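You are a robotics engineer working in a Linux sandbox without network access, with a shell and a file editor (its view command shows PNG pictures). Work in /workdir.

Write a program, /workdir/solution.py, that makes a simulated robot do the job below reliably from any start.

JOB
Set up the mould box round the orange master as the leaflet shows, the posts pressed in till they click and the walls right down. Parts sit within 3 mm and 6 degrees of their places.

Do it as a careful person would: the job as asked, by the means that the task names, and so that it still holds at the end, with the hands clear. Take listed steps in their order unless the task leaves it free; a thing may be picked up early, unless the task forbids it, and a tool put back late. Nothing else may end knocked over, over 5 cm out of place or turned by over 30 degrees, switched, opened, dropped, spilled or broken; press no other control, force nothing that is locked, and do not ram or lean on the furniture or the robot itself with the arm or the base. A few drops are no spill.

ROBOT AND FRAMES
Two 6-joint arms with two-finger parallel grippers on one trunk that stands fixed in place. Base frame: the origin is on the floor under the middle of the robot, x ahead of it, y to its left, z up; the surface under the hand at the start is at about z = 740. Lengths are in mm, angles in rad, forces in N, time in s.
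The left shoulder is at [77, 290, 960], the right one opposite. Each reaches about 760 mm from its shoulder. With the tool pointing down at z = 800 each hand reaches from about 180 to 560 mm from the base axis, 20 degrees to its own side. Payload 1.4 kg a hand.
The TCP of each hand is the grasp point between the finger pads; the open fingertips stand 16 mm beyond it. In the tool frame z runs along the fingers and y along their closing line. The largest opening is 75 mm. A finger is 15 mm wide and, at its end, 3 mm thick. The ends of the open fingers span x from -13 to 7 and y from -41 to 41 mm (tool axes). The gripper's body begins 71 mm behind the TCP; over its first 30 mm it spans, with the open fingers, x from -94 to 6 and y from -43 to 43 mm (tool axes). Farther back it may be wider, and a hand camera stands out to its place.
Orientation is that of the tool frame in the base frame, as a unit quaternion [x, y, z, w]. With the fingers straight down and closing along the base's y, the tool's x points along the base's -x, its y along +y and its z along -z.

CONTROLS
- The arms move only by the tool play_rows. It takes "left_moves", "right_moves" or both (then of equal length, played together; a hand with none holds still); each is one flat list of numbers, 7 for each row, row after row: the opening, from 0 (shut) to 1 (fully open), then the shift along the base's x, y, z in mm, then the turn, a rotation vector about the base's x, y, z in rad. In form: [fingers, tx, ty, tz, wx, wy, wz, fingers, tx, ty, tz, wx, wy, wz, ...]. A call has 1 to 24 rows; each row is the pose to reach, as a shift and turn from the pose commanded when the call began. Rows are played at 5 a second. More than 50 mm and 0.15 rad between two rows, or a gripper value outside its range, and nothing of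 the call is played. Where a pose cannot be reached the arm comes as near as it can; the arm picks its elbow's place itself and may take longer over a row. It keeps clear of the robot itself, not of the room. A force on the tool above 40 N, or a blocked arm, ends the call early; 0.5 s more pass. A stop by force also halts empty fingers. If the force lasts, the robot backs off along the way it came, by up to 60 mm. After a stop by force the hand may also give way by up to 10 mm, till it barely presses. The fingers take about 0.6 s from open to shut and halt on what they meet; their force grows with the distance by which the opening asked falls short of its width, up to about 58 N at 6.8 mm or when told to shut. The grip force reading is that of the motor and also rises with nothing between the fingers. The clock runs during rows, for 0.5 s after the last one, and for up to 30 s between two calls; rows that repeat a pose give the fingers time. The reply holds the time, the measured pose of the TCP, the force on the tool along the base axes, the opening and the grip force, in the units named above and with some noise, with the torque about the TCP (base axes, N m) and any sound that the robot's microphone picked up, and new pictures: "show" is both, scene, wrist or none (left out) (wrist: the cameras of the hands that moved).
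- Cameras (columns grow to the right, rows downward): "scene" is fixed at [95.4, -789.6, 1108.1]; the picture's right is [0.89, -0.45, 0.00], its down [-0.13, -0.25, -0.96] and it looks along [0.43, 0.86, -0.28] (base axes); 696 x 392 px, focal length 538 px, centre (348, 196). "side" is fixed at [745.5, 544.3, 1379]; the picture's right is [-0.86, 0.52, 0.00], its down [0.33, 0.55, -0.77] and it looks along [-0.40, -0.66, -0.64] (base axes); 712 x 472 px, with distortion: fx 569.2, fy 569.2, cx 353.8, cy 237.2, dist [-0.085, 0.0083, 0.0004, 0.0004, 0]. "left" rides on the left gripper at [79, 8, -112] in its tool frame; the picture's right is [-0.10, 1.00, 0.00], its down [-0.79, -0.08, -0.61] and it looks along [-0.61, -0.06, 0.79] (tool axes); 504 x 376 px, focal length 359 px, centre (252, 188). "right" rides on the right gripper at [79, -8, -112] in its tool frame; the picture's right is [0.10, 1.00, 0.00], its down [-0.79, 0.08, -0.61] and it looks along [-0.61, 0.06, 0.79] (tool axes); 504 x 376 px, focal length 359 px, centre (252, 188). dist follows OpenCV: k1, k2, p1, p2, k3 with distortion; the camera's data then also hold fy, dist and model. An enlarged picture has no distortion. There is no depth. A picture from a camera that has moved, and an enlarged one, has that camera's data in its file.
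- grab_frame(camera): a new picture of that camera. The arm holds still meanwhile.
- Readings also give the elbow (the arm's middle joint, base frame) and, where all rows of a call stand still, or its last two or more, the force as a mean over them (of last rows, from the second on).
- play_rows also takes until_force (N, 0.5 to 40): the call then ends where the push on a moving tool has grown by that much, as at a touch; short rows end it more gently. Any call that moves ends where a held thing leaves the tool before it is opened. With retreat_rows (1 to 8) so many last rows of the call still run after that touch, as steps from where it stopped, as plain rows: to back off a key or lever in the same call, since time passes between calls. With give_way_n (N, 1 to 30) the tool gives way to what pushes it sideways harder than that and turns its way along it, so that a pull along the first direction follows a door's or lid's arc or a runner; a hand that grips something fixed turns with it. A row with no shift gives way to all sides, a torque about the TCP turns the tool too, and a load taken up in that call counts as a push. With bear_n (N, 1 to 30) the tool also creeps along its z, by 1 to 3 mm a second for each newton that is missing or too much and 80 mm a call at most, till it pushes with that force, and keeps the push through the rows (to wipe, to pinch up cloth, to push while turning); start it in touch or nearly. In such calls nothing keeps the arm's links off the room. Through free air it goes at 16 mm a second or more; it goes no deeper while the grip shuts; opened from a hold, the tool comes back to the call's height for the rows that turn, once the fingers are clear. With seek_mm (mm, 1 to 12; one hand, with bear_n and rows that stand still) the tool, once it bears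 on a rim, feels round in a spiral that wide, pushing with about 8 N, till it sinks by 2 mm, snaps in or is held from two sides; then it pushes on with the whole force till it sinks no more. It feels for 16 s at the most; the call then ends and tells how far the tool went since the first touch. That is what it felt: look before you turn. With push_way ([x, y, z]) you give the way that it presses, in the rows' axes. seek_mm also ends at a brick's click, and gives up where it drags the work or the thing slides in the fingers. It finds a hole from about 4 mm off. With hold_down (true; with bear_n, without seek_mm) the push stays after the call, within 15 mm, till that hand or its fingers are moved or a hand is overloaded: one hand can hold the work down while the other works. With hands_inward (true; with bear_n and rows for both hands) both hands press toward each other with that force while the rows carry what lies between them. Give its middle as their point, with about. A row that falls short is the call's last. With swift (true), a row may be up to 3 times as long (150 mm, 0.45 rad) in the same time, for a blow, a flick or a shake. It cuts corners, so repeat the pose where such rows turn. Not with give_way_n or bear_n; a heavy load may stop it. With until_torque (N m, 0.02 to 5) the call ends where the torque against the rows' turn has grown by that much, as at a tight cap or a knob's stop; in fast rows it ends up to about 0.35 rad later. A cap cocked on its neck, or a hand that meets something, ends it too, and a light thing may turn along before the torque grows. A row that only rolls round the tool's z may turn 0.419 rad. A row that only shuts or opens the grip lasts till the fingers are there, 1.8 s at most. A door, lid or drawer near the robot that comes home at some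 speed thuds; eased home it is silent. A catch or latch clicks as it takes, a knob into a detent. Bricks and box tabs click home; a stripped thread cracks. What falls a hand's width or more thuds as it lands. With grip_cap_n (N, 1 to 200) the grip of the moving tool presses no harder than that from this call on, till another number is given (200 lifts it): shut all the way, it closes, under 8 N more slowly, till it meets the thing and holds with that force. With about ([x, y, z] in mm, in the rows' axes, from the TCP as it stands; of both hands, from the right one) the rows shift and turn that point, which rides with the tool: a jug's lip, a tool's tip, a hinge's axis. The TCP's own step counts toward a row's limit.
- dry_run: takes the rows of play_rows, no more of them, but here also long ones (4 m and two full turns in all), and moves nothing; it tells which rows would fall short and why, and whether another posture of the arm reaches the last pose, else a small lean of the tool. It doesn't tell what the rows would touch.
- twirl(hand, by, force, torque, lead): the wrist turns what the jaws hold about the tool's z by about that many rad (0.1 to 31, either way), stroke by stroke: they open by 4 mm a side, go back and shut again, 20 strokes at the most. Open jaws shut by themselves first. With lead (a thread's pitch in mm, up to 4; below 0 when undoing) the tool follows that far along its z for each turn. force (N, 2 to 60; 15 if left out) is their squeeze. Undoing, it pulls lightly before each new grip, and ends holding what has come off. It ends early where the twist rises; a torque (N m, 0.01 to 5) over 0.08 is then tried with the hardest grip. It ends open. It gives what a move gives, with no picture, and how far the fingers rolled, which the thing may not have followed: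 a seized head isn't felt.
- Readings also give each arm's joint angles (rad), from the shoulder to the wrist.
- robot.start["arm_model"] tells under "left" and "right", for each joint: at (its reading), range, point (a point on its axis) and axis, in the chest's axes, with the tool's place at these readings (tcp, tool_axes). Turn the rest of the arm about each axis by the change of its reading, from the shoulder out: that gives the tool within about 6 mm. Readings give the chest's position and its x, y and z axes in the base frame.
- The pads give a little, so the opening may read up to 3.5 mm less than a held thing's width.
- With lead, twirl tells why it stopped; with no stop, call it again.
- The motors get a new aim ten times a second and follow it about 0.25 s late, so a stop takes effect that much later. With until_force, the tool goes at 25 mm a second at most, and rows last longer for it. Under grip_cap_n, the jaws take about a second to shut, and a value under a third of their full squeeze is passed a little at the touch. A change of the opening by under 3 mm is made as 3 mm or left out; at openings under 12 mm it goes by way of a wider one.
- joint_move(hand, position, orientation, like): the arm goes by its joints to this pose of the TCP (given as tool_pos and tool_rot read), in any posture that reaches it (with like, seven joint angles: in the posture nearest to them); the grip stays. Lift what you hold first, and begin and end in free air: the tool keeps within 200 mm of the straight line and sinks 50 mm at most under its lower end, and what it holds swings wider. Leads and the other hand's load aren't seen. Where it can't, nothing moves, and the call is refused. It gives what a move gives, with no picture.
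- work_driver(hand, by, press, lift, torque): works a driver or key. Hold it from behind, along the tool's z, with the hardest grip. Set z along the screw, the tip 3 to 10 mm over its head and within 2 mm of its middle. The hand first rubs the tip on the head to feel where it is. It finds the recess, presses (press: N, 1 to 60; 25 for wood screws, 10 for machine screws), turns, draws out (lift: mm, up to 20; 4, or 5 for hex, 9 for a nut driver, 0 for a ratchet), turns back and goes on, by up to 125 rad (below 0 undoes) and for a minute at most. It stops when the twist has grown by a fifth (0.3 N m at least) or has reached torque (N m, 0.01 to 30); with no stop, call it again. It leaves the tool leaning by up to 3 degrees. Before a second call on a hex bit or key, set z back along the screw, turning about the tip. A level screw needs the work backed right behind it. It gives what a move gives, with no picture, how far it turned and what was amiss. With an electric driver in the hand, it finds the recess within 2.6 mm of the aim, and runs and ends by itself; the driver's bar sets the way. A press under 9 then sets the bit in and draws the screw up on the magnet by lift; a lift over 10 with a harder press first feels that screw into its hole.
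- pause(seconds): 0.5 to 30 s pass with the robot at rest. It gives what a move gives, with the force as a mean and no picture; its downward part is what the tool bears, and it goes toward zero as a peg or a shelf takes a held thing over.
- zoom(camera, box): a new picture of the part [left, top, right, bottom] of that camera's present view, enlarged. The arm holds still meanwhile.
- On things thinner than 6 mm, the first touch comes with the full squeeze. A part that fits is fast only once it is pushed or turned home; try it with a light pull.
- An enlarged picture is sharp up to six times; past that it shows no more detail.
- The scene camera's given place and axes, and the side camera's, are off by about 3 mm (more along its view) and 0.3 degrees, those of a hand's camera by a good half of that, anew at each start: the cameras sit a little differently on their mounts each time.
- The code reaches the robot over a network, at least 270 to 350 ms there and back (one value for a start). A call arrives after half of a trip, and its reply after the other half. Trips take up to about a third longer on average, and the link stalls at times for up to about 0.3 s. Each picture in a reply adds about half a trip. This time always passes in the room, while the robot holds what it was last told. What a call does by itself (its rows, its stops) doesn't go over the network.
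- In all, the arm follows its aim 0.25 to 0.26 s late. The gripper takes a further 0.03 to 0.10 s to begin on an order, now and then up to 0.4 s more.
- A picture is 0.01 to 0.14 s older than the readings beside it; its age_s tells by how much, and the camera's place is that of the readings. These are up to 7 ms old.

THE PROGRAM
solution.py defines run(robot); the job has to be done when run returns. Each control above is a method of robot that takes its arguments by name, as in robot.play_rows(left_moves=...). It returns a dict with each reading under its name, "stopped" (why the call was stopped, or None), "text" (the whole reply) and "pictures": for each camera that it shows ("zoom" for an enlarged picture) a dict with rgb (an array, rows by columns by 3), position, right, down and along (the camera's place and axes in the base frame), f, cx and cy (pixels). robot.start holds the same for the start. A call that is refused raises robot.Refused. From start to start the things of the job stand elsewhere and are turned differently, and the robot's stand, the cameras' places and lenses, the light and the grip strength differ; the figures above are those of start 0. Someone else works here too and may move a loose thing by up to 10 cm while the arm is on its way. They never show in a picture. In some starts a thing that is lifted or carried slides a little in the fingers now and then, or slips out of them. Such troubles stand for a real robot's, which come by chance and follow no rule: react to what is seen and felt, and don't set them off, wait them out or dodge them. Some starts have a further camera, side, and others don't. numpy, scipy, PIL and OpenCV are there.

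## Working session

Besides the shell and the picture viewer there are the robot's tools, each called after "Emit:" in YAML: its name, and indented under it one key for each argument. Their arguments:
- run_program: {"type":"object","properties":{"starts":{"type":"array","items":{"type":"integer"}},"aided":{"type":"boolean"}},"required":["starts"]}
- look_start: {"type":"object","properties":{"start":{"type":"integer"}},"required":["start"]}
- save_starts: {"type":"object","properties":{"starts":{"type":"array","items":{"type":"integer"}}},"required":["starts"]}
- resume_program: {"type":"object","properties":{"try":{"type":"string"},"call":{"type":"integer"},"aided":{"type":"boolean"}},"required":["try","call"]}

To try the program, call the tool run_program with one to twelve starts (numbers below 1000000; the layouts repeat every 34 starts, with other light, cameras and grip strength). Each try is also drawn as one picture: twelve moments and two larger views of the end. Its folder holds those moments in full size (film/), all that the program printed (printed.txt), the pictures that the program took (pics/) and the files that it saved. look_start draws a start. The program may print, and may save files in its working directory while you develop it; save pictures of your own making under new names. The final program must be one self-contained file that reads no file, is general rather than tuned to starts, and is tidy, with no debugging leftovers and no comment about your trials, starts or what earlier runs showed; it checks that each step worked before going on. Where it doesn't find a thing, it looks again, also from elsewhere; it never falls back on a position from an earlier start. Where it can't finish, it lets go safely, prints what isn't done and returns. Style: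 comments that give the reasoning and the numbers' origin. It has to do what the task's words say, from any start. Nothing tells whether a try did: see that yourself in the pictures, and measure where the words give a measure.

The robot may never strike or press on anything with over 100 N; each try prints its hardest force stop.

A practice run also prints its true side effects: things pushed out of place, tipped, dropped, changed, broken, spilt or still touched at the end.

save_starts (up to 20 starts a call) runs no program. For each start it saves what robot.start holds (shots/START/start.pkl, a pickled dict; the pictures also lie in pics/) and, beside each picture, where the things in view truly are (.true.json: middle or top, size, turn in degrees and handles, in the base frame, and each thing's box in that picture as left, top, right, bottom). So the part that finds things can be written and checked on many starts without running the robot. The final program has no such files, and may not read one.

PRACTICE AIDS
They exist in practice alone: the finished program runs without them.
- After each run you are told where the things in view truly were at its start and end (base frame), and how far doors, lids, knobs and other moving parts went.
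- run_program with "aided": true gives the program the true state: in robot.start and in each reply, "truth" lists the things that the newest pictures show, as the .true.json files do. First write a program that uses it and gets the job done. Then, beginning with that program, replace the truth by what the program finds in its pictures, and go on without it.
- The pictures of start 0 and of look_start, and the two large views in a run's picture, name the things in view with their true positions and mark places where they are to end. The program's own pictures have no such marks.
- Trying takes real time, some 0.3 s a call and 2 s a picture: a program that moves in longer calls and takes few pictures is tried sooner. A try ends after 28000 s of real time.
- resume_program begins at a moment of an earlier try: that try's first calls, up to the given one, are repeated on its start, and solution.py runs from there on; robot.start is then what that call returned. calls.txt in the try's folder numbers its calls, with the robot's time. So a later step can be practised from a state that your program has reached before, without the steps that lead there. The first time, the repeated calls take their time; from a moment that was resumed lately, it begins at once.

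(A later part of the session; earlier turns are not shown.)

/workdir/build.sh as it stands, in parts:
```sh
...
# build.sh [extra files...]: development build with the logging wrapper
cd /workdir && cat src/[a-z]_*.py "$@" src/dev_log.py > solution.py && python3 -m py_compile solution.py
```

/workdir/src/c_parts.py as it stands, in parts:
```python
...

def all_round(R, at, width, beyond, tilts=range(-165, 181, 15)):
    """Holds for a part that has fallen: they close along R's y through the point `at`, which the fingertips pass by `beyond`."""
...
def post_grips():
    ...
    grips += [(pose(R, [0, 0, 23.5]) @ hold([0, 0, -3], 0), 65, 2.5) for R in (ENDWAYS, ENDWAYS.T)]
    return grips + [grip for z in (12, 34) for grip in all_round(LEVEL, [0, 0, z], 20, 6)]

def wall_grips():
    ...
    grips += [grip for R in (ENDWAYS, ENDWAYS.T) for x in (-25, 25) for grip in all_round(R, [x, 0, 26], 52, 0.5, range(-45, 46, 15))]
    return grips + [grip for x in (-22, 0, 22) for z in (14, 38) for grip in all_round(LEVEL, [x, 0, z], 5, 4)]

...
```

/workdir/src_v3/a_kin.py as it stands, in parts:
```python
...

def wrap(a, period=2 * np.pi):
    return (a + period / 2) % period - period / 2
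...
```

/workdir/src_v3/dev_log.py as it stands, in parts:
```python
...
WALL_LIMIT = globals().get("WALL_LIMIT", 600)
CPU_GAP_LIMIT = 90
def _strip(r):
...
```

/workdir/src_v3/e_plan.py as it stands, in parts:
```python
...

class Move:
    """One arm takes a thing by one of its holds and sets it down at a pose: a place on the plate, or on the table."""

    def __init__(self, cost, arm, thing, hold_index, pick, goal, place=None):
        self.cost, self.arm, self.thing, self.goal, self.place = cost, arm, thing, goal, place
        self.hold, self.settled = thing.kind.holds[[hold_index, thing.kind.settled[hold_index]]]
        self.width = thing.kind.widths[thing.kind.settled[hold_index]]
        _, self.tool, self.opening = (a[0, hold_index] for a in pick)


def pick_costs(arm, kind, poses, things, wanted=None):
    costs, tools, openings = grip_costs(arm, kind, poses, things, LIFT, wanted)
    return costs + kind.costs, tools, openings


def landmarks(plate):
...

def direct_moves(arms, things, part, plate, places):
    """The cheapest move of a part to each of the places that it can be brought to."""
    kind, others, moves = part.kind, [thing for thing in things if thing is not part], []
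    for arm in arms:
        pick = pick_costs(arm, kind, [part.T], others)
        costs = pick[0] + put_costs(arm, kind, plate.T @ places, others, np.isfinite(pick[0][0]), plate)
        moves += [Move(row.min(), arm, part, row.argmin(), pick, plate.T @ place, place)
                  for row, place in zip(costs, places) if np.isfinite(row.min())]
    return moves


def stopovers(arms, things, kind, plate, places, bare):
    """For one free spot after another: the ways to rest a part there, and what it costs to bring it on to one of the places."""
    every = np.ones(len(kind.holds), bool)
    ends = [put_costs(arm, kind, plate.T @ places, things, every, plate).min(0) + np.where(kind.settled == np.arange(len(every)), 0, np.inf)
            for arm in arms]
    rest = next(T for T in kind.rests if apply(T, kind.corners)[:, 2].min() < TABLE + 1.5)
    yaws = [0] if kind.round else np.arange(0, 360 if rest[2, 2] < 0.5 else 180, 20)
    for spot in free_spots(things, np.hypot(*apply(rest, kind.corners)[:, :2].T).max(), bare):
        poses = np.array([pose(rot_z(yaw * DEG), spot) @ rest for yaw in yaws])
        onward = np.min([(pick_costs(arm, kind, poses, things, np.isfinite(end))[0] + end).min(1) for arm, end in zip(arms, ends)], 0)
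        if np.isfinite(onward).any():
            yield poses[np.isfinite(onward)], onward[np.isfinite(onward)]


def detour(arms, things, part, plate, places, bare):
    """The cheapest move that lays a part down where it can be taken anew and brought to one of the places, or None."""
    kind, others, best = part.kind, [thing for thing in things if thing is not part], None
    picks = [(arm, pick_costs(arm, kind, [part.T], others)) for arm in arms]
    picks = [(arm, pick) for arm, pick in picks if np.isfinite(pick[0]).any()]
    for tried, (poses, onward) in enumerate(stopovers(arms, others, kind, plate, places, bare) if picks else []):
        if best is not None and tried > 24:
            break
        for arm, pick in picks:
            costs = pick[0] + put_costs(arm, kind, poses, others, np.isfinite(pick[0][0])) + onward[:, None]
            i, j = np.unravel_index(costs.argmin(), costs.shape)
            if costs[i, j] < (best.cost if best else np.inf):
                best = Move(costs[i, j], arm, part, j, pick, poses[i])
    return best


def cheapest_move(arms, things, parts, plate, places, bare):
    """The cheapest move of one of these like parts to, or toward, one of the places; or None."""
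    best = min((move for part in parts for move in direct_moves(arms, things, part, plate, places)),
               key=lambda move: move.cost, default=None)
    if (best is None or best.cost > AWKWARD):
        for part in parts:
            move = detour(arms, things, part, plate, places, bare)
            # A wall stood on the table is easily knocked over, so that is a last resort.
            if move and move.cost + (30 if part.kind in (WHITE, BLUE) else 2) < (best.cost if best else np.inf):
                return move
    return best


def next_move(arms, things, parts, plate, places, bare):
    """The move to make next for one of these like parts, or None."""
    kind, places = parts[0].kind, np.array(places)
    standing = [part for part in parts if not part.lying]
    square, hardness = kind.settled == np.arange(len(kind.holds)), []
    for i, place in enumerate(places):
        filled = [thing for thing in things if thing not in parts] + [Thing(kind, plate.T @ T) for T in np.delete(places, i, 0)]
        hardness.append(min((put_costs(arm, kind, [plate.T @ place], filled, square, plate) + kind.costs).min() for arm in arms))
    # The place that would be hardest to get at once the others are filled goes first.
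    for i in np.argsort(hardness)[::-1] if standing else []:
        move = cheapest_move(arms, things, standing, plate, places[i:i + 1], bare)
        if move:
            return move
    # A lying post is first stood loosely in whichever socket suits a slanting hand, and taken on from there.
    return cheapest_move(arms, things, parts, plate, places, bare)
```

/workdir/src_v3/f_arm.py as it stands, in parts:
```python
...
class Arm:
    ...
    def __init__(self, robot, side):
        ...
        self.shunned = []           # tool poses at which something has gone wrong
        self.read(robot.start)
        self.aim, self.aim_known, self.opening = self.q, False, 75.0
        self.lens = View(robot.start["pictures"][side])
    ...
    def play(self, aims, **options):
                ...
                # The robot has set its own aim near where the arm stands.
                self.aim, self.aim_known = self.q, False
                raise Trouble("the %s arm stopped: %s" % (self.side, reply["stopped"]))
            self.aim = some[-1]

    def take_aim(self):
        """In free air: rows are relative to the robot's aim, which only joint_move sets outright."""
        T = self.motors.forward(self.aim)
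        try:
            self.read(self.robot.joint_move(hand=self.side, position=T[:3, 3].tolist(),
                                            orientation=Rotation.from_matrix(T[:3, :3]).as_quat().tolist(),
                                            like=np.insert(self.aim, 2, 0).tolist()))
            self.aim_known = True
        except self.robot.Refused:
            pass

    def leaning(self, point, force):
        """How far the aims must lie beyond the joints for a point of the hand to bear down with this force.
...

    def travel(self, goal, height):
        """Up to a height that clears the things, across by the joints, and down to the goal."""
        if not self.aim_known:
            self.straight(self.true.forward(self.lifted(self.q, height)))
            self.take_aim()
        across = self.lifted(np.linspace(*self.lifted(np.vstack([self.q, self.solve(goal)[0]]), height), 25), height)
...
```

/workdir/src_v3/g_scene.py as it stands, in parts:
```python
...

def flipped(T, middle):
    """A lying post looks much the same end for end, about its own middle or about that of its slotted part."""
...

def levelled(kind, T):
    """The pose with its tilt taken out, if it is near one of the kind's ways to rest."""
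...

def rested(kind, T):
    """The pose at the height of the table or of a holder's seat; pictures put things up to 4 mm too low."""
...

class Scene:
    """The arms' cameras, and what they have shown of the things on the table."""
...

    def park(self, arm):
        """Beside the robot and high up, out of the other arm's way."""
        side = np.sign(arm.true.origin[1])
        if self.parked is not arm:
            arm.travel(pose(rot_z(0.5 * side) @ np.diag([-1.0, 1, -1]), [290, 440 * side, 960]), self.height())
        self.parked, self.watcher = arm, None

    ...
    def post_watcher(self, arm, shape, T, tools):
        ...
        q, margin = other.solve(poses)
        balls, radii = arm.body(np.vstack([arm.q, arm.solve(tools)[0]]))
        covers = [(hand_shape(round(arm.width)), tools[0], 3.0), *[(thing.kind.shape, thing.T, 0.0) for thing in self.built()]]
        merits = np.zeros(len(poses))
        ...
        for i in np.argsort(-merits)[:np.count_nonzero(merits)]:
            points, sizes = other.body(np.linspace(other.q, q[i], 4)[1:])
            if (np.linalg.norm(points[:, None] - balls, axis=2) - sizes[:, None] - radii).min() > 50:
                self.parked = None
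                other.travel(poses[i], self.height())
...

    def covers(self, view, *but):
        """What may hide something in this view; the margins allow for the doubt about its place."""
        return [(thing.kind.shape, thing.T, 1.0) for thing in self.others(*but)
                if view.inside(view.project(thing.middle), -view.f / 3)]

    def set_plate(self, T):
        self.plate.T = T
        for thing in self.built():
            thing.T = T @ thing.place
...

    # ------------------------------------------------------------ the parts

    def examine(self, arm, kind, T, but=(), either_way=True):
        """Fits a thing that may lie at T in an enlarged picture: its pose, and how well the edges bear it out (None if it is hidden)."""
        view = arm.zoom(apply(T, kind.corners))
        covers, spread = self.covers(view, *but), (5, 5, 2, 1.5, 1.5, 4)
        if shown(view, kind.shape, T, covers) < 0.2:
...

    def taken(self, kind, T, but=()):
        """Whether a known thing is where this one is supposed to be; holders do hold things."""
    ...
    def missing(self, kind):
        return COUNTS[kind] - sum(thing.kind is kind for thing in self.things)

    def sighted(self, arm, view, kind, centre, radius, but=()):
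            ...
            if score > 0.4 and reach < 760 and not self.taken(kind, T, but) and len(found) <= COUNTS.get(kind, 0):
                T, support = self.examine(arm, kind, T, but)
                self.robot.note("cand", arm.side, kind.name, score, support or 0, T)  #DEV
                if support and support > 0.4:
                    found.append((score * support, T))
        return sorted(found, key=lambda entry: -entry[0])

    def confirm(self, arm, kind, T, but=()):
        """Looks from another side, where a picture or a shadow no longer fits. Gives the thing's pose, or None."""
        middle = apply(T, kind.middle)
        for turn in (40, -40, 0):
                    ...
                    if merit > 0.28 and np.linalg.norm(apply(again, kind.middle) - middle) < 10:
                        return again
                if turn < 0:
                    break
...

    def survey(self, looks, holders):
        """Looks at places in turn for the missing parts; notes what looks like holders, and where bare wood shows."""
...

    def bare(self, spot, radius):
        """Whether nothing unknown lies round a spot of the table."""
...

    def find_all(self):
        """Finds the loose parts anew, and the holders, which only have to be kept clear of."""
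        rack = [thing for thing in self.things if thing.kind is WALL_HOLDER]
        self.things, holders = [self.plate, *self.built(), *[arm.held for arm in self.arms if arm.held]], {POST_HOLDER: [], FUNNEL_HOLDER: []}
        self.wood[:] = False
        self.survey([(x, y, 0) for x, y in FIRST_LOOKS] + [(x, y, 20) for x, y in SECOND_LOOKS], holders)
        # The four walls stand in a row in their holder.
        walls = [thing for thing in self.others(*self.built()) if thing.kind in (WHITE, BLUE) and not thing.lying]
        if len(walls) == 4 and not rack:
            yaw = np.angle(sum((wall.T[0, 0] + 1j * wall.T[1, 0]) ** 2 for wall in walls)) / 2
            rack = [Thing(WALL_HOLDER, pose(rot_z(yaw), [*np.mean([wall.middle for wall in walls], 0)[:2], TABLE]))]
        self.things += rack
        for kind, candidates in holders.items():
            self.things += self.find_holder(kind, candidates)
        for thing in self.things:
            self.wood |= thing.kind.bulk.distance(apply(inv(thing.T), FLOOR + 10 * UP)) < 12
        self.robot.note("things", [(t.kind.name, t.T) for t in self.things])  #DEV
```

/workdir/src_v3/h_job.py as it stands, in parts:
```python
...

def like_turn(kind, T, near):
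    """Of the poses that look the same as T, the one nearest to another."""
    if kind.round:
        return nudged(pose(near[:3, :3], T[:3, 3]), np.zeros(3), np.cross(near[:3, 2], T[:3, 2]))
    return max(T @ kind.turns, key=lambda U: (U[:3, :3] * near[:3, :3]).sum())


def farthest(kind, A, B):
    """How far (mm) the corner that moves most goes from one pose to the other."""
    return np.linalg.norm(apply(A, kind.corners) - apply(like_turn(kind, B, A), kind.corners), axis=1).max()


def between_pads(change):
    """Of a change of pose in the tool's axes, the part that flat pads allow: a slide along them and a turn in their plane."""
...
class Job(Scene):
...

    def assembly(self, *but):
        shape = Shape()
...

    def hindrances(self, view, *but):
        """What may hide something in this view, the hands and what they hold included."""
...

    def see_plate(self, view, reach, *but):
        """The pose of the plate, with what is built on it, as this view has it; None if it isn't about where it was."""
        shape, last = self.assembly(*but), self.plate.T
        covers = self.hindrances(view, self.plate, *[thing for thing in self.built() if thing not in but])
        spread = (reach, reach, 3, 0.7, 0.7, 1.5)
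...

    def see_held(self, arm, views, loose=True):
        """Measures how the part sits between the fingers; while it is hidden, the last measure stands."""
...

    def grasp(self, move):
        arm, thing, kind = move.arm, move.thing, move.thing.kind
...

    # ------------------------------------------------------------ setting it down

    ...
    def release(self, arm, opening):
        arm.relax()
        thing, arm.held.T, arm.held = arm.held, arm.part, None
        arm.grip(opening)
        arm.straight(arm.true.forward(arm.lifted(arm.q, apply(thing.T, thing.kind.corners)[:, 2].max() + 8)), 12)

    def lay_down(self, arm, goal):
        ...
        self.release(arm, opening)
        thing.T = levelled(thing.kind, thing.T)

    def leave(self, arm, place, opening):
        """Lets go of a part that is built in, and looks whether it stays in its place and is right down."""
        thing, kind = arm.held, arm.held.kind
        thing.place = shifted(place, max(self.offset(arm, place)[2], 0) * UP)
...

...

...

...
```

View /workdir/pics/m.png

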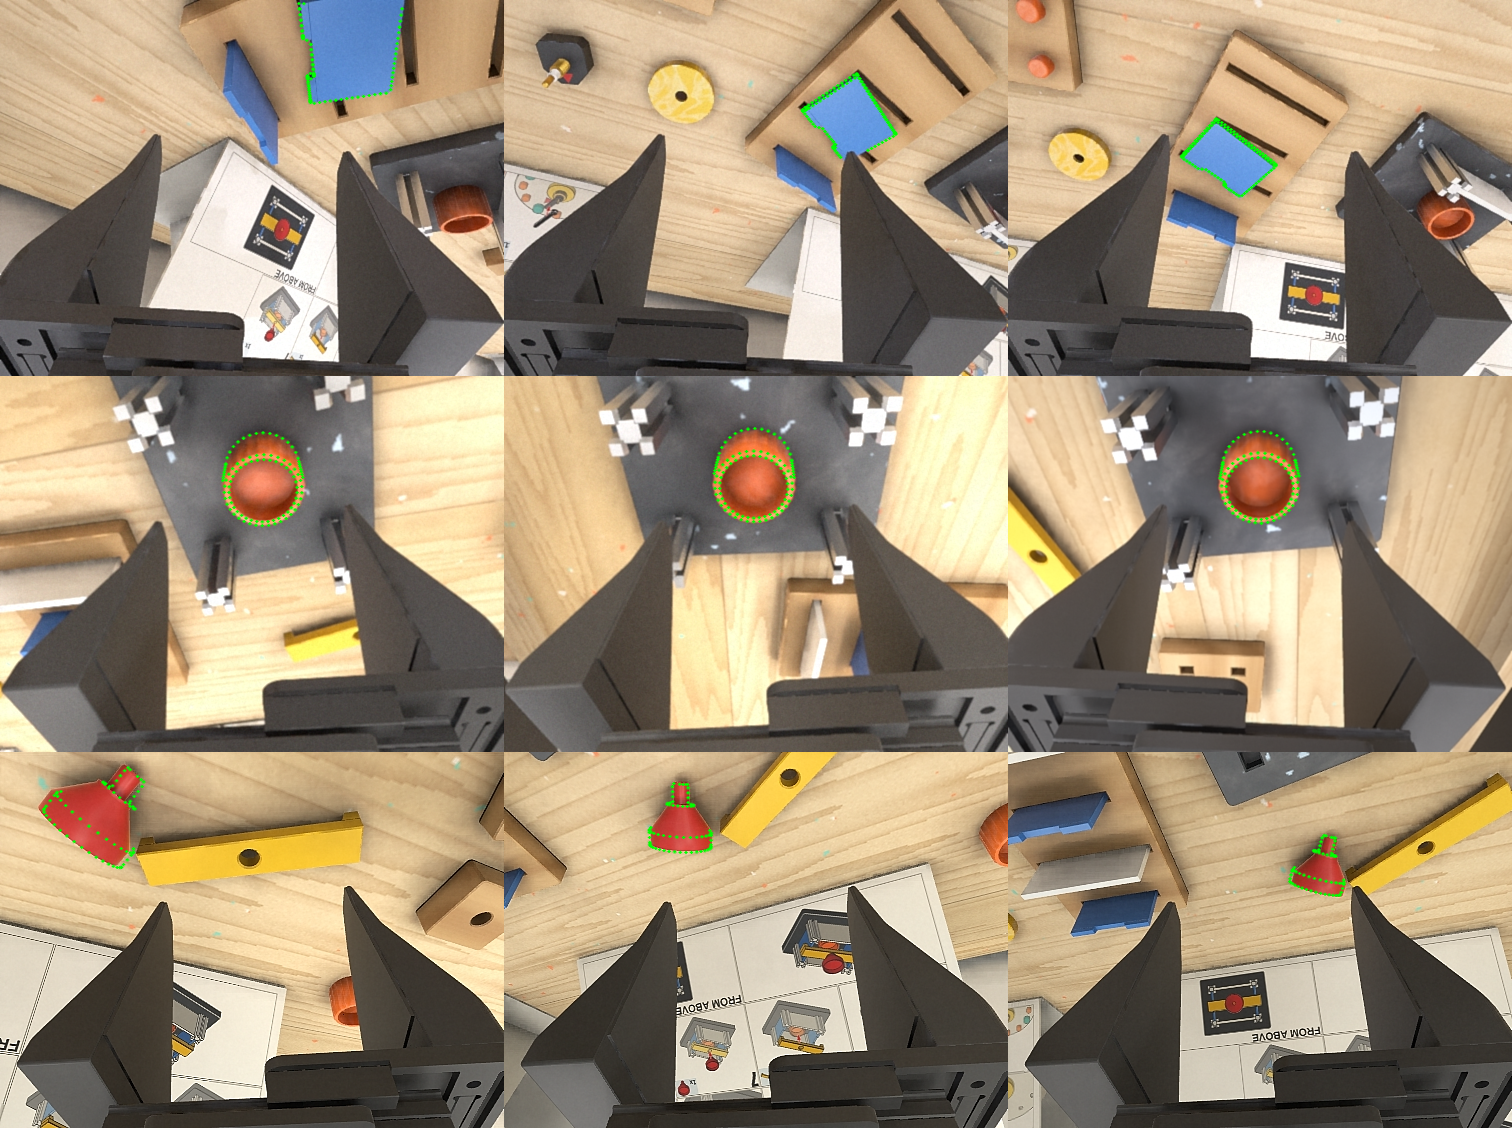

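```bash
cd /workdir && export OMP_NUM_THREADS=1 OPENBLAS_NUM_THREADS=1 && cat > /tmp/e3.py <<'EOF'
import sys; sys.path.insert(0,'/workdir')
from ed import *
# ---------------- holds
sub('c_parts.py','def all_round(R, at, width, beyond, tilts=range(-165, 181, 15)):','def all_round(R, at, width, beyond, tilts=(*range(-165, -29, 15), *range(75, 181, 15))):')
sub('c_parts.py','''    return grips + [grip for z in (12, 34) for grip in all_round(LEVEL, [0, 0, z], 20, 6)]''','''    return grips + all_round(LEVEL, [0, 0, 12], 20, 6, (130, 150, 165, 180, -165, -150, -130))''')
sub('c_parts.py','''for x in (-22, 0, 22) for z in (14, 38) for grip in all_round(LEVEL, [x, 0, z], 5, 4)]''','''for x in (-15, 15) for grip in all_round(LEVEL, [x, 0, 26], 5, -8)]''')
# ---------------- planning
cut('e_plan.py','class Move:','def pick_costs','''class Move:
    """One arm takes a thing by one of its holds and sets it down at a goal: a place on the plate, or on the table.

    With no goal it only takes it.
    """

    def __init__(self, cost, arm, thing, hold_index, tool, opening, goal=None, place=None):
        self.cost, self.arm, self.thing, self.tool, self.opening, self.goal, self.place = cost, arm, thing, tool, opening, goal, place
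        kind, self.grip = thing.kind, inv(thing.T) @ tool
        self.settled, self.width = kind.holds[kind.settled[hold_index]], kind.widths[kind.settled[hold_index]]
        # The normal of the faces that are gripped, in the thing's axes.
        self.across = (self.grip @ inv(kind.holds[hold_index]) @ self.settled)[:3, 1]


''')
cut('e_plan.py','def direct_moves','def cheapest_move','''def direct_moves(arms, things, part, plate, places):
    """The cheapest move of a part to each of the places that it can be brought to."""
    kind, others, moves = part.kind, [thing for thing in things if thing is not part], []
    for arm in arms:
        (picks,), (tools,), (openings,) = pick_costs(arm, kind, [part.T], others)
        for costs, place in zip(picks + put_costs(arm, kind, plate.T @ places, others, np.isfinite(picks), plate), places):
            best = costs.argmin()
            if np.isfinite(costs[best]):
                moves.append(Move(costs[best], arm, part, best, tools[best], openings[best], plate.T @ place, place))
    return moves


def stopovers(arms, things, kind, plate, places, bare):
    """For one free spot after another: the ways to rest a part there, and what it costs to bring it on to one of the places."""
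    ends = [np.where(kind.square, put_costs(arm, kind, plate.T @ places, things, kind.square, plate).min(0), np.inf) for arm in arms]
    rest = next(T for T in kind.rests if apply(T, kind.corners)[:, 2].min() < TABLE + 1.5)
    yaws = [0] if kind.round else np.arange(0, 360 if rest[2, 2] < 0.5 else 180, 20)
    for spot in islice(free_spots(things, np.hypot(*apply(rest, kind.corners)[:, :2].T).max(), bare), 80):
        poses = np.array([pose(rot_z(yaw * DEG), spot) @ rest for yaw in yaws])
        onward = np.min([(pick_costs(arm, kind, poses, things, np.isfinite(end))[0] + end).min(1) for arm, end in zip(arms, ends)], 0)
        if np.isfinite(onward).any():
            yield poses[np.isfinite(onward)], onward[np.isfinite(onward)]


def detour(arms, things, part, plate, places, bare):
    """The cheapest move that lays a part down where it can be taken anew and brought to one of the places, or None."""
    kind, others, best = part.kind, [thing for thing in things if thing is not part], None
    picks = [(arm, *(a[0] for a in pick_costs(arm, kind, [part.T], others))) for arm in arms]
    picks = [pick for pick in picks if np.isfinite(pick[1]).any()]
    for tried, (poses, onward) in enumerate(stopovers(arms, others, kind, plate, places, bare) if picks else []):
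        if best is not None and tried > 24:
            break
        for arm, costs, tools, openings in picks:
            costs = costs + put_costs(arm, kind, poses, others, np.isfinite(costs)) + onward[:, None]
            i, j = np.unravel_index(costs.argmin(), costs.shape)
            if costs[i, j] < (best.cost if best else np.inf):
                best = Move(costs[i, j], arm, part, j, tools[j], openings[j], poses[i])
    return best


''')
cut('e_plan.py','def cheapest_move',None,'''def cheapest_move(arms, things, parts, plate, places, bare):
    """The cheapest move of one of these like parts to, or toward, one of the places; or None."""
    best = min((move for part in parts for move in direct_moves(arms, things, part, plate, places)),
               key=lambda move: move.cost, default=None)
    # A wall stood on the table is easily knocked over, so it makes no stopover.
    if (best is None or best.cost > AWKWARD) and parts[0].kind not in (WHITE, BLUE):
        for part in parts:
            move = detour(arms, things, part, plate, places, bare)
            if move and move.cost + 2 < (best.cost if best else np.inf):
                return move
    return best


def pick_up(arms, things, parts, plate, places):
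    """The cheapest way to take one of the parts at all, best with the hand whose partner can build it in; or None."""
    moves = []
    for part, (arm, other) in product(parts, (arms, arms[::-1])):
        kind, others = part.kind, [thing for thing in things if thing is not part]
        (costs,), (tools,), (openings,) = pick_costs(arm, kind, [part.T], others)
        best = costs.argmin()
        if np.isfinite(costs[best]):
            onward = min(put_costs(other, kind, plate.T @ places, others, kind.square, plate).min(), 10)
            moves.append(Move(costs[best] + onward, arm, part, best, tools[best], openings[best]))
    return min(moves, key=lambda move: move.cost, default=None)


def next_move(arms, things, parts, plate, places, bare):
    """The move to make next for one of these like parts, or None."""
    kind, hardness = parts[0].kind, []
    standing = [part for part in parts if not part.lying]
    for i, place in enumerate(places):
        filled = [thing for thing in things if thing not in parts] + [Thing(kind, plate.T @ T) for T in np.delete(places, i, 0)]
        hardness.append(min((put_costs(arm, kind, [plate.T @ place], filled, kind.square, plate) + kind.costs).min() for arm in arms))
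    # The place that would be hardest to get at once the others are filled goes first.
    for i in np.argsort(hardness)[::-1] if standing else []:
        move = cheapest_move(arms, things, standing, plate, places[i:i + 1], bare)
        if move:
            return move
    # A lying post is first stood loosely in whichever socket suits a slanting hand, and taken on from there.
    return cheapest_move(arms, things, parts, plate, places, bare) or pick_up(arms, things, parts, plate, places)


# ---------------------------------------------------------------- from hand to hand

def backed(tools, by=70.0):
    """Tool poses drawn back along the fingers, far enough to be clear of a part that they held."""
    return tools @ pose(None, [0, 0, -by])


def spacing(arm, q, other, other_q):
    """The least gap between the two arms, over these postures of each."""
    (points, sizes), (balls, radii) = arm.body(q), other.body(other_q)
    return (np.linalg.norm(points[:, None] - balls, axis=2) - sizes[:, None] - radii).min()


def takeovers(giver, order):
    """The holds in this order by which a second hand keeps clear of the giver's, as the one comes and the other goes.

    Gives each hold's index, its tool pose in the giver's tool axes, and the opening to come with.
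    """
    kind, hand = giver.held.kind, hand_shape(min(round(giver.width) + 12, 75), True)
    for i, turn in product(order, kind.turns[::1 + kind.round]):
        T, opening = giver.in_hand @ turn @ kind.holds[i], min(int(kind.widths[i]) + 2 * PLAYS[0], 75)
        points, keep_off = hand_points(opening)
        if all((hand.distance(apply(U, points)) - keep_off).min() > 3 for U in (T, backed(T, 25), backed(T, 50), shifted(T, 25 * UP), shifted(T, 50 * UP))):
            yield i, T, opening


def mid_air_costs(arm, tools):
    """How awkward it is to come to each tool pose along the fingers, which shouldn't point upward."""
    q, margin = arm.solve(tools)
    margin = np.minimum(margin, arm.solve(backed(tools))[1])
    able = (margin > 0.08) & (np.abs(q[:, 4] - np.pi / 2) < 1.0) & (tools[:, 2, 2] < 0.1)
    return np.where(able, 0.3 / np.clip(margin, 0.08, 0.6) + tools[:, 2, 2], np.inf)


def meeting(giver, taker, things, plate, places, height):
    """Where the giver should hold its part out, and the taker's move; or None."""
    thing, kind = giver.held, giver.held.kind
    ends = put_costs(taker, kind, plate.T @ places, [other for other in things if other is not thing], kind.square, plate).min(0)
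    # A hand that can't build the part in takes it from below, so that the other can take it back from above.
    worth = np.where(np.isfinite(ends), ends + kind.costs, 40 + 10 * np.abs(kind.holds[:, 2, 2] - 0.5))
    middles = np.random.default_rng(0).uniform([340, -120, height + 90], [520, 120, height + 170], (12000, 3))
    tools = np.array([pose(R, middle - R @ apply(giver.in_hand, kind.middle))
                      for R, middle in zip(Rotation.random(len(middles), 0).as_matrix(), middles)])
    own = mid_air_costs(giver, tools)
    tools, own = tools[np.isfinite(own)], own[np.isfinite(own)]
    offers = []
    for i, T, opening in islice(takeovers(giver, [i for i in np.argsort(worth) if kind.square[i]]), 200):
        costs = own + mid_air_costs(taker, tools @ T) + worth[i]
        offers += [(costs[k], tools[k], i, T, opening) for k in np.argsort(costs)[:4] if np.isfinite(costs[k])]
    for cost, tool, i, T, opening in sorted(offers, key=lambda offer: offer[0]):
        (given, gone), (taken, coming) = giver.solve([tool, backed(tool)])[0], taker.solve([tool @ T, backed(tool @ T)])[0]
        # At the meeting itself the balls that stand for the hands may overlap.
        if (spacing(giver, given, taker, taken) > -25 and spacing(giver, given, taker, np.linspace(coming, taker.berth, 8)) > 0
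                and spacing(taker, taken, giver, np.linspace(gone, giver.berth, 8)) > 0):
            thing.T = tool @ giver.in_hand
            return tool, Move(cost, taker, thing, i, tool @ T, opening)
    return None
''')
# ---------------- arm
sub('f_arm.py','''        self.read(robot.start)
''','''        # Where it waits: beside the robot and high up, out of the other arm's way.
        outward = np.sign(self.true.origin[1])
        self.berth = self.solve(pose(rot_z(0.5 * outward) @ np.diag([-1.0, 1, -1]), [290, 440 * outward, 960]))[0][0]
        self.read(robot.start)
''')
sub('f_arm.py','''                self.aim, self.aim_known = self.q, False
                raise Trouble("the %s arm stopped: %s" % (self.side, reply["stopped"]))
            self.aim = some[-1]
''','''                self.aim, self.aim_known = self.q, False
            else:
                self.aim = some[-1]
            # The thinnest part reads 3.8 mm.
            if self.held and self.width < 2:
                thing = self.let_go()
                thing.astray = True
                raise Moved("the %s slipped out" % thing.kind.name)
            if reply["stopped"]:
                raise Trouble("the %s arm stopped: %s" % (self.side, reply["stopped"]))

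    def let_go(self):
        """Leaves the held thing on the books where it is now."""
        thing, self.held.T, self.held = self.held, self.part, None
        return thing
''')
# ---------------- scene
cut('g_scene.py','def flipped','def levelled','''def like_turn(kind, T, near):
    """Of the poses that look the same as T, the one nearest to another."""
    if kind.round:
        return nudged(pose(near[:3, :3], T[:3, 3]), np.zeros(3), turn_between(near[:3, 2], T[:3, 2]))
    return max(T @ kind.turns, key=lambda U: (U[:3, :3] * near[:3, :3]).sum())


def farthest(kind, A, B):
    """How far (mm) the corner that moves most goes from one pose to the other."""
    return np.linalg.norm(apply(A, kind.corners) - apply(like_turn(kind, B, A), kind.corners), axis=1).max()


''')
sub('a_kin.py','''def wrap(''','''def turn_between(a, b):
    """The least turn that takes one direction to another."""
    return unit(np.cross(a, b) + 1e-9) * np.arccos(np.clip(a @ b, -1, 1))


def wrap(''')
cut('g_scene.py','def rested','class Scene','''def rested(thing, slabs):
    """Pictures put things up to 4 mm too low: the pose raised till it is free of the table and the slabs, if so little does it."""
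    for up in np.arange(0, 6, 0.5):
        points = apply(thing.T, thing.kind.shape.points) + up * UP
        if points[:, 2].min() > TABLE - 0.3 and all(slab.kind.bulk.distance(apply(inv(slab.T), points)).min() > 1 for slab in slabs):
            return shifted(thing.T, up * UP)
    return thing.T


''')
cut('g_scene.py','    def park(self, arm):','    def travel','''    def park(self, arm):
        if self.parked is not arm:
            arm.travel(arm.true.forward(arm.berth), self.height())
        self.parked, self.watcher = arm, None

''')
sub('g_scene.py','''        balls, radii = arm.body(np.vstack([arm.q, arm.solve(tools)[0]]))
''','''        postures = np.vstack([arm.q, arm.solve(tools)[0]])
''')
sub('g_scene.py','''            points, sizes = other.body(np.linspace(other.q, q[i], 4)[1:])
            if (np.linalg.norm(points[:, None] - balls, axis=2) - sizes[:, None] - radii).min() > 50:
''','''            if spacing(arm, postures, other, np.linspace(other.q, q[i], 4)[1:]) > 50:
''')
s=open('/workdir/src/h_job.py').read()
moved=s[s.index('    def assembly('):s.index('    def see_held(')]
open('/workdir/src/h_job.py','w').write(s.replace(moved,''))
cut('h_job.py','def like_turn','def between_pads','')
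cut('g_scene.py','    def covers(self','    def set_plate','''    def covers(self, view, *but):
        """What may hide something in this view, the other hand included; the margins allow for the doubt about its place."""
        hands = [(hand_shape(round(arm.width + 1)), arm.tool, 3.0) for arm in self.arms if np.linalg.norm((arm.tool @ arm.mount - view.pose)[:3, 3]) > 50]
        held = [(arm.held.kind.shape, arm.part, 2.0) for arm in self.arms if arm.held and arm.held not in but]
        return hands + held + [(thing.kind.shape, thing.T, 1.0) for thing in self.others(*but, *[arm.held for arm in self.arms])
                               if view.inside(view.project(thing.middle), -view.f / 3)]

''')
i=moved.index('    def hindrances'); j=moved.index('    def see_plate')
moved=(moved[:i]+moved[j:]).replace('self.hindrances','self.covers')
sub('h_job.py','self.hindrances','self.covers',0)
sub('g_scene.py','''    # ------------------------------------------------------------ the parts

''','''    # ------------------------------------------------------------ the plate

'''+moved+'''    # ------------------------------------------------------------ the parts

''')
cut('g_scene.py','    def examine(','    def taken','''    def examine(self, arm, kind, starts, but=()):
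        """Fits a thing that lies about at one of these poses in an enlarged picture.

        Gives its pose, and how well the edges bear it out (None if it is hidden).
        """
        view = arm.zoom(apply(starts[0], kind.corners))
        covers, spread = self.covers(view, *but), (5, 5, 2, 1.5, 1.5, 4)
        if shown(view, kind.shape, starts[0], covers) < 0.2:
            return starts[0], None
        fits = [fit([(view, covers)], kind.shape, start, spread, reach) for start in starts for reach in (5, 2.5)]
        if 0.15 < max(support for _, support in fits) < 0.65:
            fits += [fit([(view, covers)], kind.shape, shifted(start, step * way), spread, 3)
                     for start in starts[:2] for way in view.pose[:3, :2].T for step in (-4.5, 4.5)]
        self.robot.note("examine", arm.side, kind.name, starts[0], fits, view.tool)  #DEV
        return max(fits, key=lambda found: found[1])

''')
sub('g_scene.py','''        return COUNTS[kind] - sum(thing.kind is kind for thing in self.things)
''','''        return max(COUNTS[kind] - sum(thing.kind is kind for thing in self.things), 0)

    def free_places(self, kind):
        done = [thing.place for thing in self.built() if thing.kind is kind and thing.home]
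        return np.array([place for place in dict(STEPS)[kind] if not any(np.allclose(place[:2, 3], T[:2, 3]) for T in done)])
''')
sub('g_scene.py','''                T, support = self.examine(arm, kind, T, but)
''','''                T, support = self.examine(arm, kind, [T, *end_for_end(kind, T)[::2]] if T[2, 2] < 0.5 else [T], but)
''')
sub('g_scene.py','''                    found.append((score * support, T))
        return sorted''','''                    found.append((score * support, levelled(kind, T)))
        return sorted''')
sub('g_scene.py','''Gives the thing's pose, or None."""
        middle''','''Gives the thing, or None."""
        middle''')
sub('g_scene.py','''                        return again
''','''                        return Thing(kind, again, merit)
''')
cut('g_scene.py','    def survey(','    def bare','''    def survey(self, looks, kinds, holders):
        """Looks at places for parts of these kinds; notes what looks like holders, and where bare wood shows."""
        for x, y, turn in looks:
            arm = self.arms[0] if y > 20 else self.arms[1]
            if self.turn_to(arm, [x, y, TABLE], 340, turn, 5):
                view, centre = arm.picture(), np.array([x, y])
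                pixels = view.project(FLOOR)
                self.wood |= view.inside(pixels) & (sample(view.clear(), pixels) > 0.5) & (np.abs(sample(view.tints(), pixels)) < [0.08, 0.15, 0.6]).all(1)
                for kind in holders:
                    for score, T in search(view, kind, centre, 300, 4.0, 3):
                        T, support = fit([(view, [])], kind.shape, T, (5, 5, 1, 0.7, 0.7, 5), 5)
                        holders[kind].append((score * support, T))
                found = [(*entry, kind) for kind in kinds for entry in self.sighted(arm, view, kind, centre, 260)]
                for merit, T, kind in sorted(found, key=lambda entry: -entry[0]):
                    # A picture in the leaflet may pass for a part, until a better one turns up.
                    weakest = min((thing for thing in self.things if thing.kind is kind), key=lambda thing: thing.merit, default=None)
                    if (self.missing(kind) or merit > weakest.merit - 0.1) and not self.taken(kind, T):
                        thing = self.confirm(arm, kind, T)
                        if thing and not self.taken(kind, thing.T) and (self.missing(kind) or thing.merit > weakest.merit):
                            self.things = [*self.others(None if self.missing(kind) else weakest), thing]

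''')
cut('g_scene.py','    def find_all(',None,'''    def find_all(self):
        """Finds the loose parts anew, and the holders, which only have to be kept clear of."""
        before, holders = self.things, {POST_HOLDER: [], FUNNEL_HOLDER: []}
        self.things = [self.plate, *[thing for thing in before if thing.place is not None or thing.astray or thing is self.working.held]]
        self.wood[:] = False
        self.survey([(x, y, 0) for x, y in FIRST_LOOKS], [kind for kind in COUNTS if self.missing(kind)], holders)
        for x, y in SECOND_LOOKS:
            if any(map(self.missing, COUNTS)):
                self.survey([(x, y, 20)], [kind for kind in COUNTS if self.missing(kind)], holders)
        # The four walls stand in a row in their holder.
        rack = [thing for thing in before if thing.kind is WALL_HOLDER]
        walls = [thing for thing in self.others(*self.built()) if thing.kind in (WHITE, BLUE) and not thing.astray]
        if len(walls) == 4 and not rack:
            yaw = np.angle(sum((wall.T[0, 0] + 1j * wall.T[1, 0]) ** 2 for wall in walls)) / 2
            rack = [Thing(WALL_HOLDER, pose(rot_z(yaw), [*np.mean([wall.middle for wall in walls], 0)[:2], TABLE]))]
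        self.things += rack
        for kind, candidates in holders.items():
            self.things += self.find_holder(kind, candidates)
        for kind in [kind for kind in COUNTS for _ in range(self.missing(kind))]:
            last = next((thing.middle for thing in before if thing.kind is kind and not self.taken(kind, thing.T)), self.plate.middle)[:2]
            self.seek(kind, sorted([tuple(last), *FIRST_LOOKS, *SECOND_LOOKS], key=lambda at: np.linalg.norm(at - last)))
        for thing in self.things:
            self.wood |= thing.kind.bulk.distance(apply(inv(thing.T), FLOOR + 10 * UP)) < 12
        self.robot.note("things", [(t.kind.name, t.T) for t in self.things])  #DEV

    # ------------------------------------------------------------ parts that have fallen

    def look_round(self, arms, target):
        """Pictures of a place from three sides for each arm; where it is on the plate, that puts the cameras' places right."""
        views = []
        for arm, (turn, slant) in product(arms, ((40, 35), (0, 10), (-40, 35))):
            if self.turn_to(arm, target, 240, turn, slant):
                views.append(arm.picture())
                T = self.see_plate(views[-1], 8) if np.hypot(*(target - self.plate.middle)[:2]) < 90 else None
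                if T is not None:
                    views[-1].move(self.plate.T @ inv(T))
        return views

    def lodge(self, thing, clicked=False):
        """Counts a part as built in if it sits in a free place, and as home if it is right down. Tells whether it sits."""
        for place in self.free_places(thing.kind):
            place = inv(self.plate.T) @ like_turn(thing.kind, self.plate.T @ place, thing.T)
            shift, turn = gap(self.plate.T @ place, thing.T)
            if np.hypot(*shift[:2]) < 3 and shift[2] < thing.kind.inside and np.linalg.norm(turn) < 6 * DEG:
                thing.home, thing.astray = clicked if thing.kind is POST else shift[2] < 2, False
                thing.place = place if thing.home else shifted(place, max(shift[2], 0) * UP)
                thing.T = self.plate.T @ thing.place
                return True
        return False

    def seek(self, kind, looks):
        """Looks at places in turn for a part that may lie anyhow, and adds it to the things. Tells whether it was found."""
        def screened(view):
            view.covers += [(thing.kind.shape, thing.T, 1.0) for thing in self.things if thing.kind is kind and thing is not self.working.held]
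            return view

        tried = []
        for at in np.array(looks):
            arm = self.nearer_arm(at)
            if self.turn_to(arm, [*at, TABLE], 320, 0, 5):
                for score, T in search(screened(arm.picture()), kind, at, 200, 4.0, 4, kind.falls()):
                    middle = apply(T, kind.middle)
                    self.robot.note("fallen?", kind.name, score, middle)  #DEV
                    if score > 0.42 and len(tried) < 8 and all(np.hypot(*(middle - other)[:2]) > 30 for other in tried):
                        tried.append(middle)
                        T, merit = locate([(screened(view), self.covers(view)) for view in self.look_round([arm], middle)], kind, middle)
                        self.robot.note("fallen", kind.name, merit, T)  #DEV
                        if merit > 0.4 and not self.taken(kind, T):
                            # A white wall is the same upside down.
                            self.things.append(Thing(kind, end_for_end(kind, T)[0] if kind is WHITE and T[2, 2] < 0 else T))
                            self.things[-1].astray = not self.lodge(self.things[-1])
                            return True
        return False

    def find_strays(self):
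        """Seeks the parts that may have fallen, round where they were last. Tells whether there were some, and all were found."""
        strays = [thing for thing in self.things if thing.astray and thing is not self.working.held]
        self.things = self.others(*strays)
        return bool(strays) and all([self.seek(thing.kind, thing.middle[:2] + [(0, 0), (70, 50), (-70, 50), (0, -90)]) for thing in strays])
''')
# ---------------- job
cut('h_job.py','    def grasp(self, move):','    # ------------------------------------------------------------ setting it down','''    def spy(self, arm, thing):
        """Brings a part up to date before the hand comes down on it; someone may have moved it."""
        if thing.place is not None:
            self.measure(arm, thing, 8)
            return
        if thing.astray:
            T, support = self.examine(arm, thing.kind, [thing.T], [thing])
            found = Thing(thing.kind, T) if support is None or support > 0.35 else None
        else:
            found = [Thing(thing.kind, T) for _, T in self.sighted(arm, arm.picture(), thing.kind, thing.middle, 22, [thing])]
            found = found[0] if found else self.confirm(arm, thing.kind, thing.T, [thing])
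        if found is None:
            raise Moved("the %s isn't where it was" % thing.kind.name)
        thing.T = like_turn(thing.kind, found.T, thing.T)

    def close_on(self, move):
        """From a little way off: looks once more, brings the fingers round the part and grips it."""
        arm, thing, kind = move.arm, move.thing, move.thing.kind
        T, support = self.examine(arm, kind, [thing.T], [thing])
        self.robot.note("near", "%.2f" % (support or 0), gap(thing.T, T)[0])  #DEV
        if support is not None and (support < 0.35 or farthest(kind, thing.T, T) > 12):
            raise Trouble("the %s isn't under the hand" % kind.name)
        tool = like_turn(kind, T if thing.astray else levelled(kind, T), thing.T) @ move.grip
        self.land(arm, tool)
        if kind in (WHITE, BLUE) and move.width > 10 and not self.partner(arm).held:
            arm.sink([0, 0, 16], 6)         # a flat wall's edges are but 5 mm high: the fingertips go down till they touch
        self.robot.note("landed", gap(arm.tool, tool))  #DEV
        arm.grip(0.0)
        self.robot.note("gripped", arm.width, gap(arm.tool, tool))  #DEV
        # The pads give, so the opening reads up to 3.5 mm less than the part's width.
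        if not max(move.width - 4, 2) < arm.width < move.width + 2:
            raise Trouble("the %s wasn't gripped" % kind.name)
        arm.in_hand = between_pads(inv(arm.tool) @ tool) @ inv(move.settled)
        arm.held, arm.snapped, thing.place, thing.failures = thing, False, None, 0

    def grasp(self, move):
        arm, thing = move.arm, move.thing
        arm.opening = 75.0
        self.face(arm, move.tool, apply(thing.T, thing.kind.corners), 0.9)
        self.spy(arm, thing)
        shift, turn = gap(move.tool, thing.T @ move.grip)
        self.robot.note("take", arm.side, thing.kind.name, move.tool @ inv(move.grip), thing.T, move.grip, move.opening)  #DEV
        if np.linalg.norm(shift) > 12 or np.linalg.norm(turn) > 10 * DEG:
            raise Trouble("the %s lies otherwise than it did" % thing.kind.name)
        # The fingers come down along the faces that they are to grip.
        across = thing.T[:3, :3] @ move.across
        arm.opening = move.opening
        self.come_down(arm, shifted(thing.T @ move.grip, 30 * unit(UP - across * across[2])))
        self.close_on(move)

    def pass_on(self, giver, tool, move):
        """Holds the part out at a tool pose, and has the other hand take it."""
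        taker, thing, planned = move.arm, giver.held, giver.in_hand
        self.robot.note("pass", giver.side, thing.kind.name, move.cost, tool, move.tool, move.settled)  #DEV
        self.travel(giver, tool)
        self.see_held(giver, [giver.picture()])
        if farthest(thing.kind, planned, giver.in_hand) > 5:
            raise Trouble("the %s has slid in the fingers" % thing.kind.name)
        thing.T, thing.astray = giver.tool @ like_turn(thing.kind, giver.in_hand, planned), True
        taker.opening, self.parked = move.opening, None
        try:
            taker.travel(backed(thing.T @ move.grip), self.height())
            self.close_on(move)
            giver.held = None
        finally:
            idle = giver if taker.held else taker
            self.working = self.partner(idle)
            idle.grip(min(max(idle.opening, idle.width + 12), 75))
            idle.straight(backed(idle.tool), 12)
            self.park(idle)
        self.see_held(taker, [taker.picture()])

''')
sub('h_job.py','''        thing, arm.held.T, arm.held = arm.held, arm.part, None
''','''        thing = arm.let_go()
''')
sub('h_job.py','''        thing.T = levelled(thing.kind, thing.T)
''','''        thing.T, thing.astray = levelled(thing.kind, thing.T), False
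''')
cut('h_job.py','    def leave(','    def build_in','''    def leave(self, arm, place, opening):
        """Lets go of a part that is built in, and looks whether it stays in its place and is right down."""
        thing, clicked = arm.held, arm.snapped and arm.held.kind is POST
        thing.place, thing.astray, thing.home = shifted(place, max(self.offset(arm, place)[2], 0) * UP * (not clicked)), False, clicked
        self.release(arm, opening)
        arm.grip(75.0)
        thing.T = self.plate.T @ thing.place
        if not clicked:
            support = self.measure(arm, thing)
            self.robot.note("placed", thing.kind.name, support or 0, gap(self.plate.T @ place, like_turn(thing.kind, thing.T, self.plate.T @ place)))  #DEV
            if support is not None and support < 0.3 or not self.lodge(thing):
                thing.place, thing.astray = None, True
                raise Moved("the %s didn't stay in its place" % thing.kind.name)

''')
cut('h_job.py','    def todo(self):','    def put_away','''    def todo(self):
        """The kind of part that the leaflet's next step takes; None when all are done."""
        return next((kind for kind in COUNTS if len(self.free_places(kind))), None)

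    def plan(self, kind):
        """The next move for a part of this kind. One that sits loosely in its place, or has fallen, may be in the others' way."""
        if self.missing(kind):
            raise Moved("a %s is missing" % kind.name)
        parts = [thing for thing in self.things if thing.kind is kind and not thing.home]
        for thing in parts:
            if thing.place is None:
                thing.T = rested(thing, [slab for slab in self.things if slab.kind not in COUNTS])
        first = [thing for thing in parts if thing.place is not None] or [thing for thing in parts if thing.astray]
        for some in [first, parts] if 0 < len(first) < len(parts) else [parts]:
            move = next_move(self.arms, self.things, some, self.plate, self.free_places(kind), self.bare)
            if move:
                return move
        raise Moved("no way was found to move a %s" % kind.name)

    def make(self, move):
        """Takes a part and brings it to its place, or a stage nearer."""
        arm, thing, old_place = move.arm, move.thing, move.thing.place
        self.robot.note("move", thing.kind.name, move.arm.side, move.cost, move.settled, move.place)  #DEV
        try:
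            self.grasp(move)
        except Trouble as trouble:
            arm.shunned.append(move.tool)
            thing.failures += 1
            if thing.failures > 1:
                thing.place, thing.astray = None, True
                raise Moved(str(trouble))
            raise
        if old_place is not None and move.place is not None and np.allclose(old_place[:2, 3], move.place[:2, 3]):
            self.measure(arm, thing, loose=False)
            place = inv(self.plate.T) @ like_turn(thing.kind, self.plate.T @ move.place, arm.part)
            if self.seat(arm, place):
                return self.leave(arm, place, move.opening)
        arm.rise(LIFT + thing.kind.entry * (old_place is not None), 8)
        if move.place is not None:
            self.build_in(arm, move.place)
        elif move.goal is not None:
            self.lay_down(arm, move.goal)

    def carry_on(self, arm):
        """Plans anew for a part that is still in the hand: to a free place, down onto the table, or into the other hand."""
        thing, kind, places = arm.held, arm.held.kind, self.free_places(arm.held.kind)
        arm.clear_of(self.height())
        self.see_held(arm, [arm.picture()])
        costs = [self.turn_costs(arm, self.plate.T @ place, True)[0].min() for place in places]
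        if min(costs) < AWKWARD and thing.failures < 2:
            return self.build_in(arm, places[np.argmin(costs)])
        if kind not in (WHITE, BLUE):
            for poses, onward in stopovers(self.arms, self.others(thing), kind, self.plate, places, self.bare):
                totals = onward + [self.turn_costs(arm, T, False)[0].min() for T in poses]
                if np.isfinite(totals.min()):
                    thing.failures = 0
                    return self.lay_down(arm, poses[totals.argmin()])
        offer = meeting(arm, self.partner(arm), self.things, self.plate, places, self.height())
        if offer and (thing.failures > 1 or offer[1].cost < min(costs) + 2):
            return self.pass_on(arm, *offer)
        self.build_in(arm, places[np.argmin(costs)])

    def recover(self, trouble):
        """Gets the hands clear after something went wrong, and looks again at what may have changed."""
        for arm in (self.working, self.partner(self.working)):
            if not arm.held and arm.lowest(arm.tool[None])[0] < self.height():
                arm.grip(min(max(arm.opening, arm.width + 8), 75))
            arm.clear_of(self.height())
        if isinstance(trouble, Moved):
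            self.find_plate()
            if not self.find_strays():
                self.find_all()

    def check(self):
        """Looks at the finished box from all round; a part that fits clearly better elsewhere, or nowhere, is sought anew."""
        views = self.look_round([self.working, self.partner(self.working)], self.plate.middle + 30 * UP)
        for thing in self.built():
            seen = [(view, self.covers(view, thing)) for view in views]
            seen = [(view, covers) for view, covers in seen if shown(view, thing.kind.shape, thing.T, covers) > 0.2]
            if seen and thing.kind is not POST:
                _, there = fit(seen, thing.kind.shape, thing.T, (0.7, 0.7, 0.7, 0.5, 0.5, 0.5), 1.5)
                T, best = fit(seen, thing.kind.shape, thing.T, (2, 2, 3, 1, 1, 1), 5)
                self.robot.note("check", thing.kind.name, len(seen), there, best, gap(thing.T, T))  #DEV
                if max(there, best) < 0.25 or best > there + 0.15 and np.linalg.norm(gap(thing.T, T)[0]) > 3:
                    thing.place, thing.home, thing.astray = None, False, True
        if self.todo():
            raise Moved("a %s is out of its place" % self.todo().name)

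    def work(self):
        """Does the leaflet's steps; after a mishap it looks again and plans anew."""
        self.calibrate()
        self.find_all()
        trouble, mishaps = None, 0
        for _ in range(MOVES):
            try:
                if trouble:
                    self.recover(trouble)
                    trouble = None
                if self.working.held:
                    self.carry_on(self.working)
                elif self.todo():
                    self.make(self.plan(self.todo()))
                else:
                    return self.check()
            except Trouble as error:
                print("TROUBLE", type(error).__name__, str(error)[:110], len(self.robot.log))  #DEV
                self.robot.note("trouble", str(error))  #DEV
                trouble, mishaps = trouble if isinstance(trouble, Moved) else error, mishaps + 1
                if mishaps > MISHAPS:
                    raise

''')
sub('f_arm.py','''    def travel(self, goal, height):
        """Up to a height that clears the things, across by the joints, and down to the goal."""
        if not self.aim_known:
            self.straight(self.true.forward(self.lifted(self.q, height)))
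''','''    def clear_of(self, height, step=12.0):
        """Straight up till the hand and what it holds are over a height."""
        self.straight(self.true.forward(self.lifted(self.q, height)), step)

    def travel(self, goal, height):
        """Up to a height that clears the things, across by the joints, and down to the goal."""
        if not self.aim_known:
            self.clear_of(height, 20)
''')
sub('h_job.py','''        arm.straight(arm.true.forward(arm.lifted(arm.q, apply(thing.T, thing.kind.corners)[:, 2].max() + 8)), 12)
''','''        arm.clear_of(apply(thing.T, thing.kind.corners)[:, 2].max() + 8)
''')
sub('dev_log.py','CPU_GAP_LIMIT = 90','CPU_GAP_LIMIT = 200')
EOF
python3 /tmp/e3.py && ./build.sh exp9.py && python3 -c "import solution" && grep -n "flipped\|hindrances\|move.hold" solution.py; cat feas2.py
```

```text
from feas import *
from multiprocessing import Pool
def one(s):
    t0=time.time(); things=true_things(truth(s),s%2); plate=[t for t in things if t.kind is PLATE][0]; msg=[]
    for kind,places in STEPS:
        places=list(places)
        for it in range(12):
            parts=[t for t in things if t.kind is kind and not t.home]; parts=[t for t in parts if t.place is not None] or parts
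            if not places or not parts: break
            m=next_move(arms,things,parts,plate,places,lambda s,r:True)
            if m is None:
                msg.append(kind.name[:2]+':NONE'); p=parts[0]; p.home=True; p.place=places.pop(); p.T=plate.T@p.place; continue
            lean=np.degrees(np.arccos(min(1,np.abs(m.hold[:3,1]).max())))
            msg.append(kind.name[:1]+('L' if m.thing.T[2,2]<.5 else '')+('>' if m.place is None else ':')+'%.0f%s'%(m.cost,m.arm.side[0])+'%d'%round(np.degrees(np.arcsin(m.hold[0,2]))*-1)+('/%d'%round(lean) if lean>1 else ''))
            ly=m.thing.lying; m.thing.T=m.goal; m.thing.place=m.place
            if m.place is not None and not ly: m.thing.home=True; places=[p for p in places if not np.allclose(p,m.place)]
    return '%d %s %.0fs'%(s,' '.join(msg),time.time()-t0)
if __name__=='__main__':
    with Pool(2) as p:
        for r in p.imap(one,[int(a) for a in sys.argv[1:]] or range(34)): print(r,flush=True)
```

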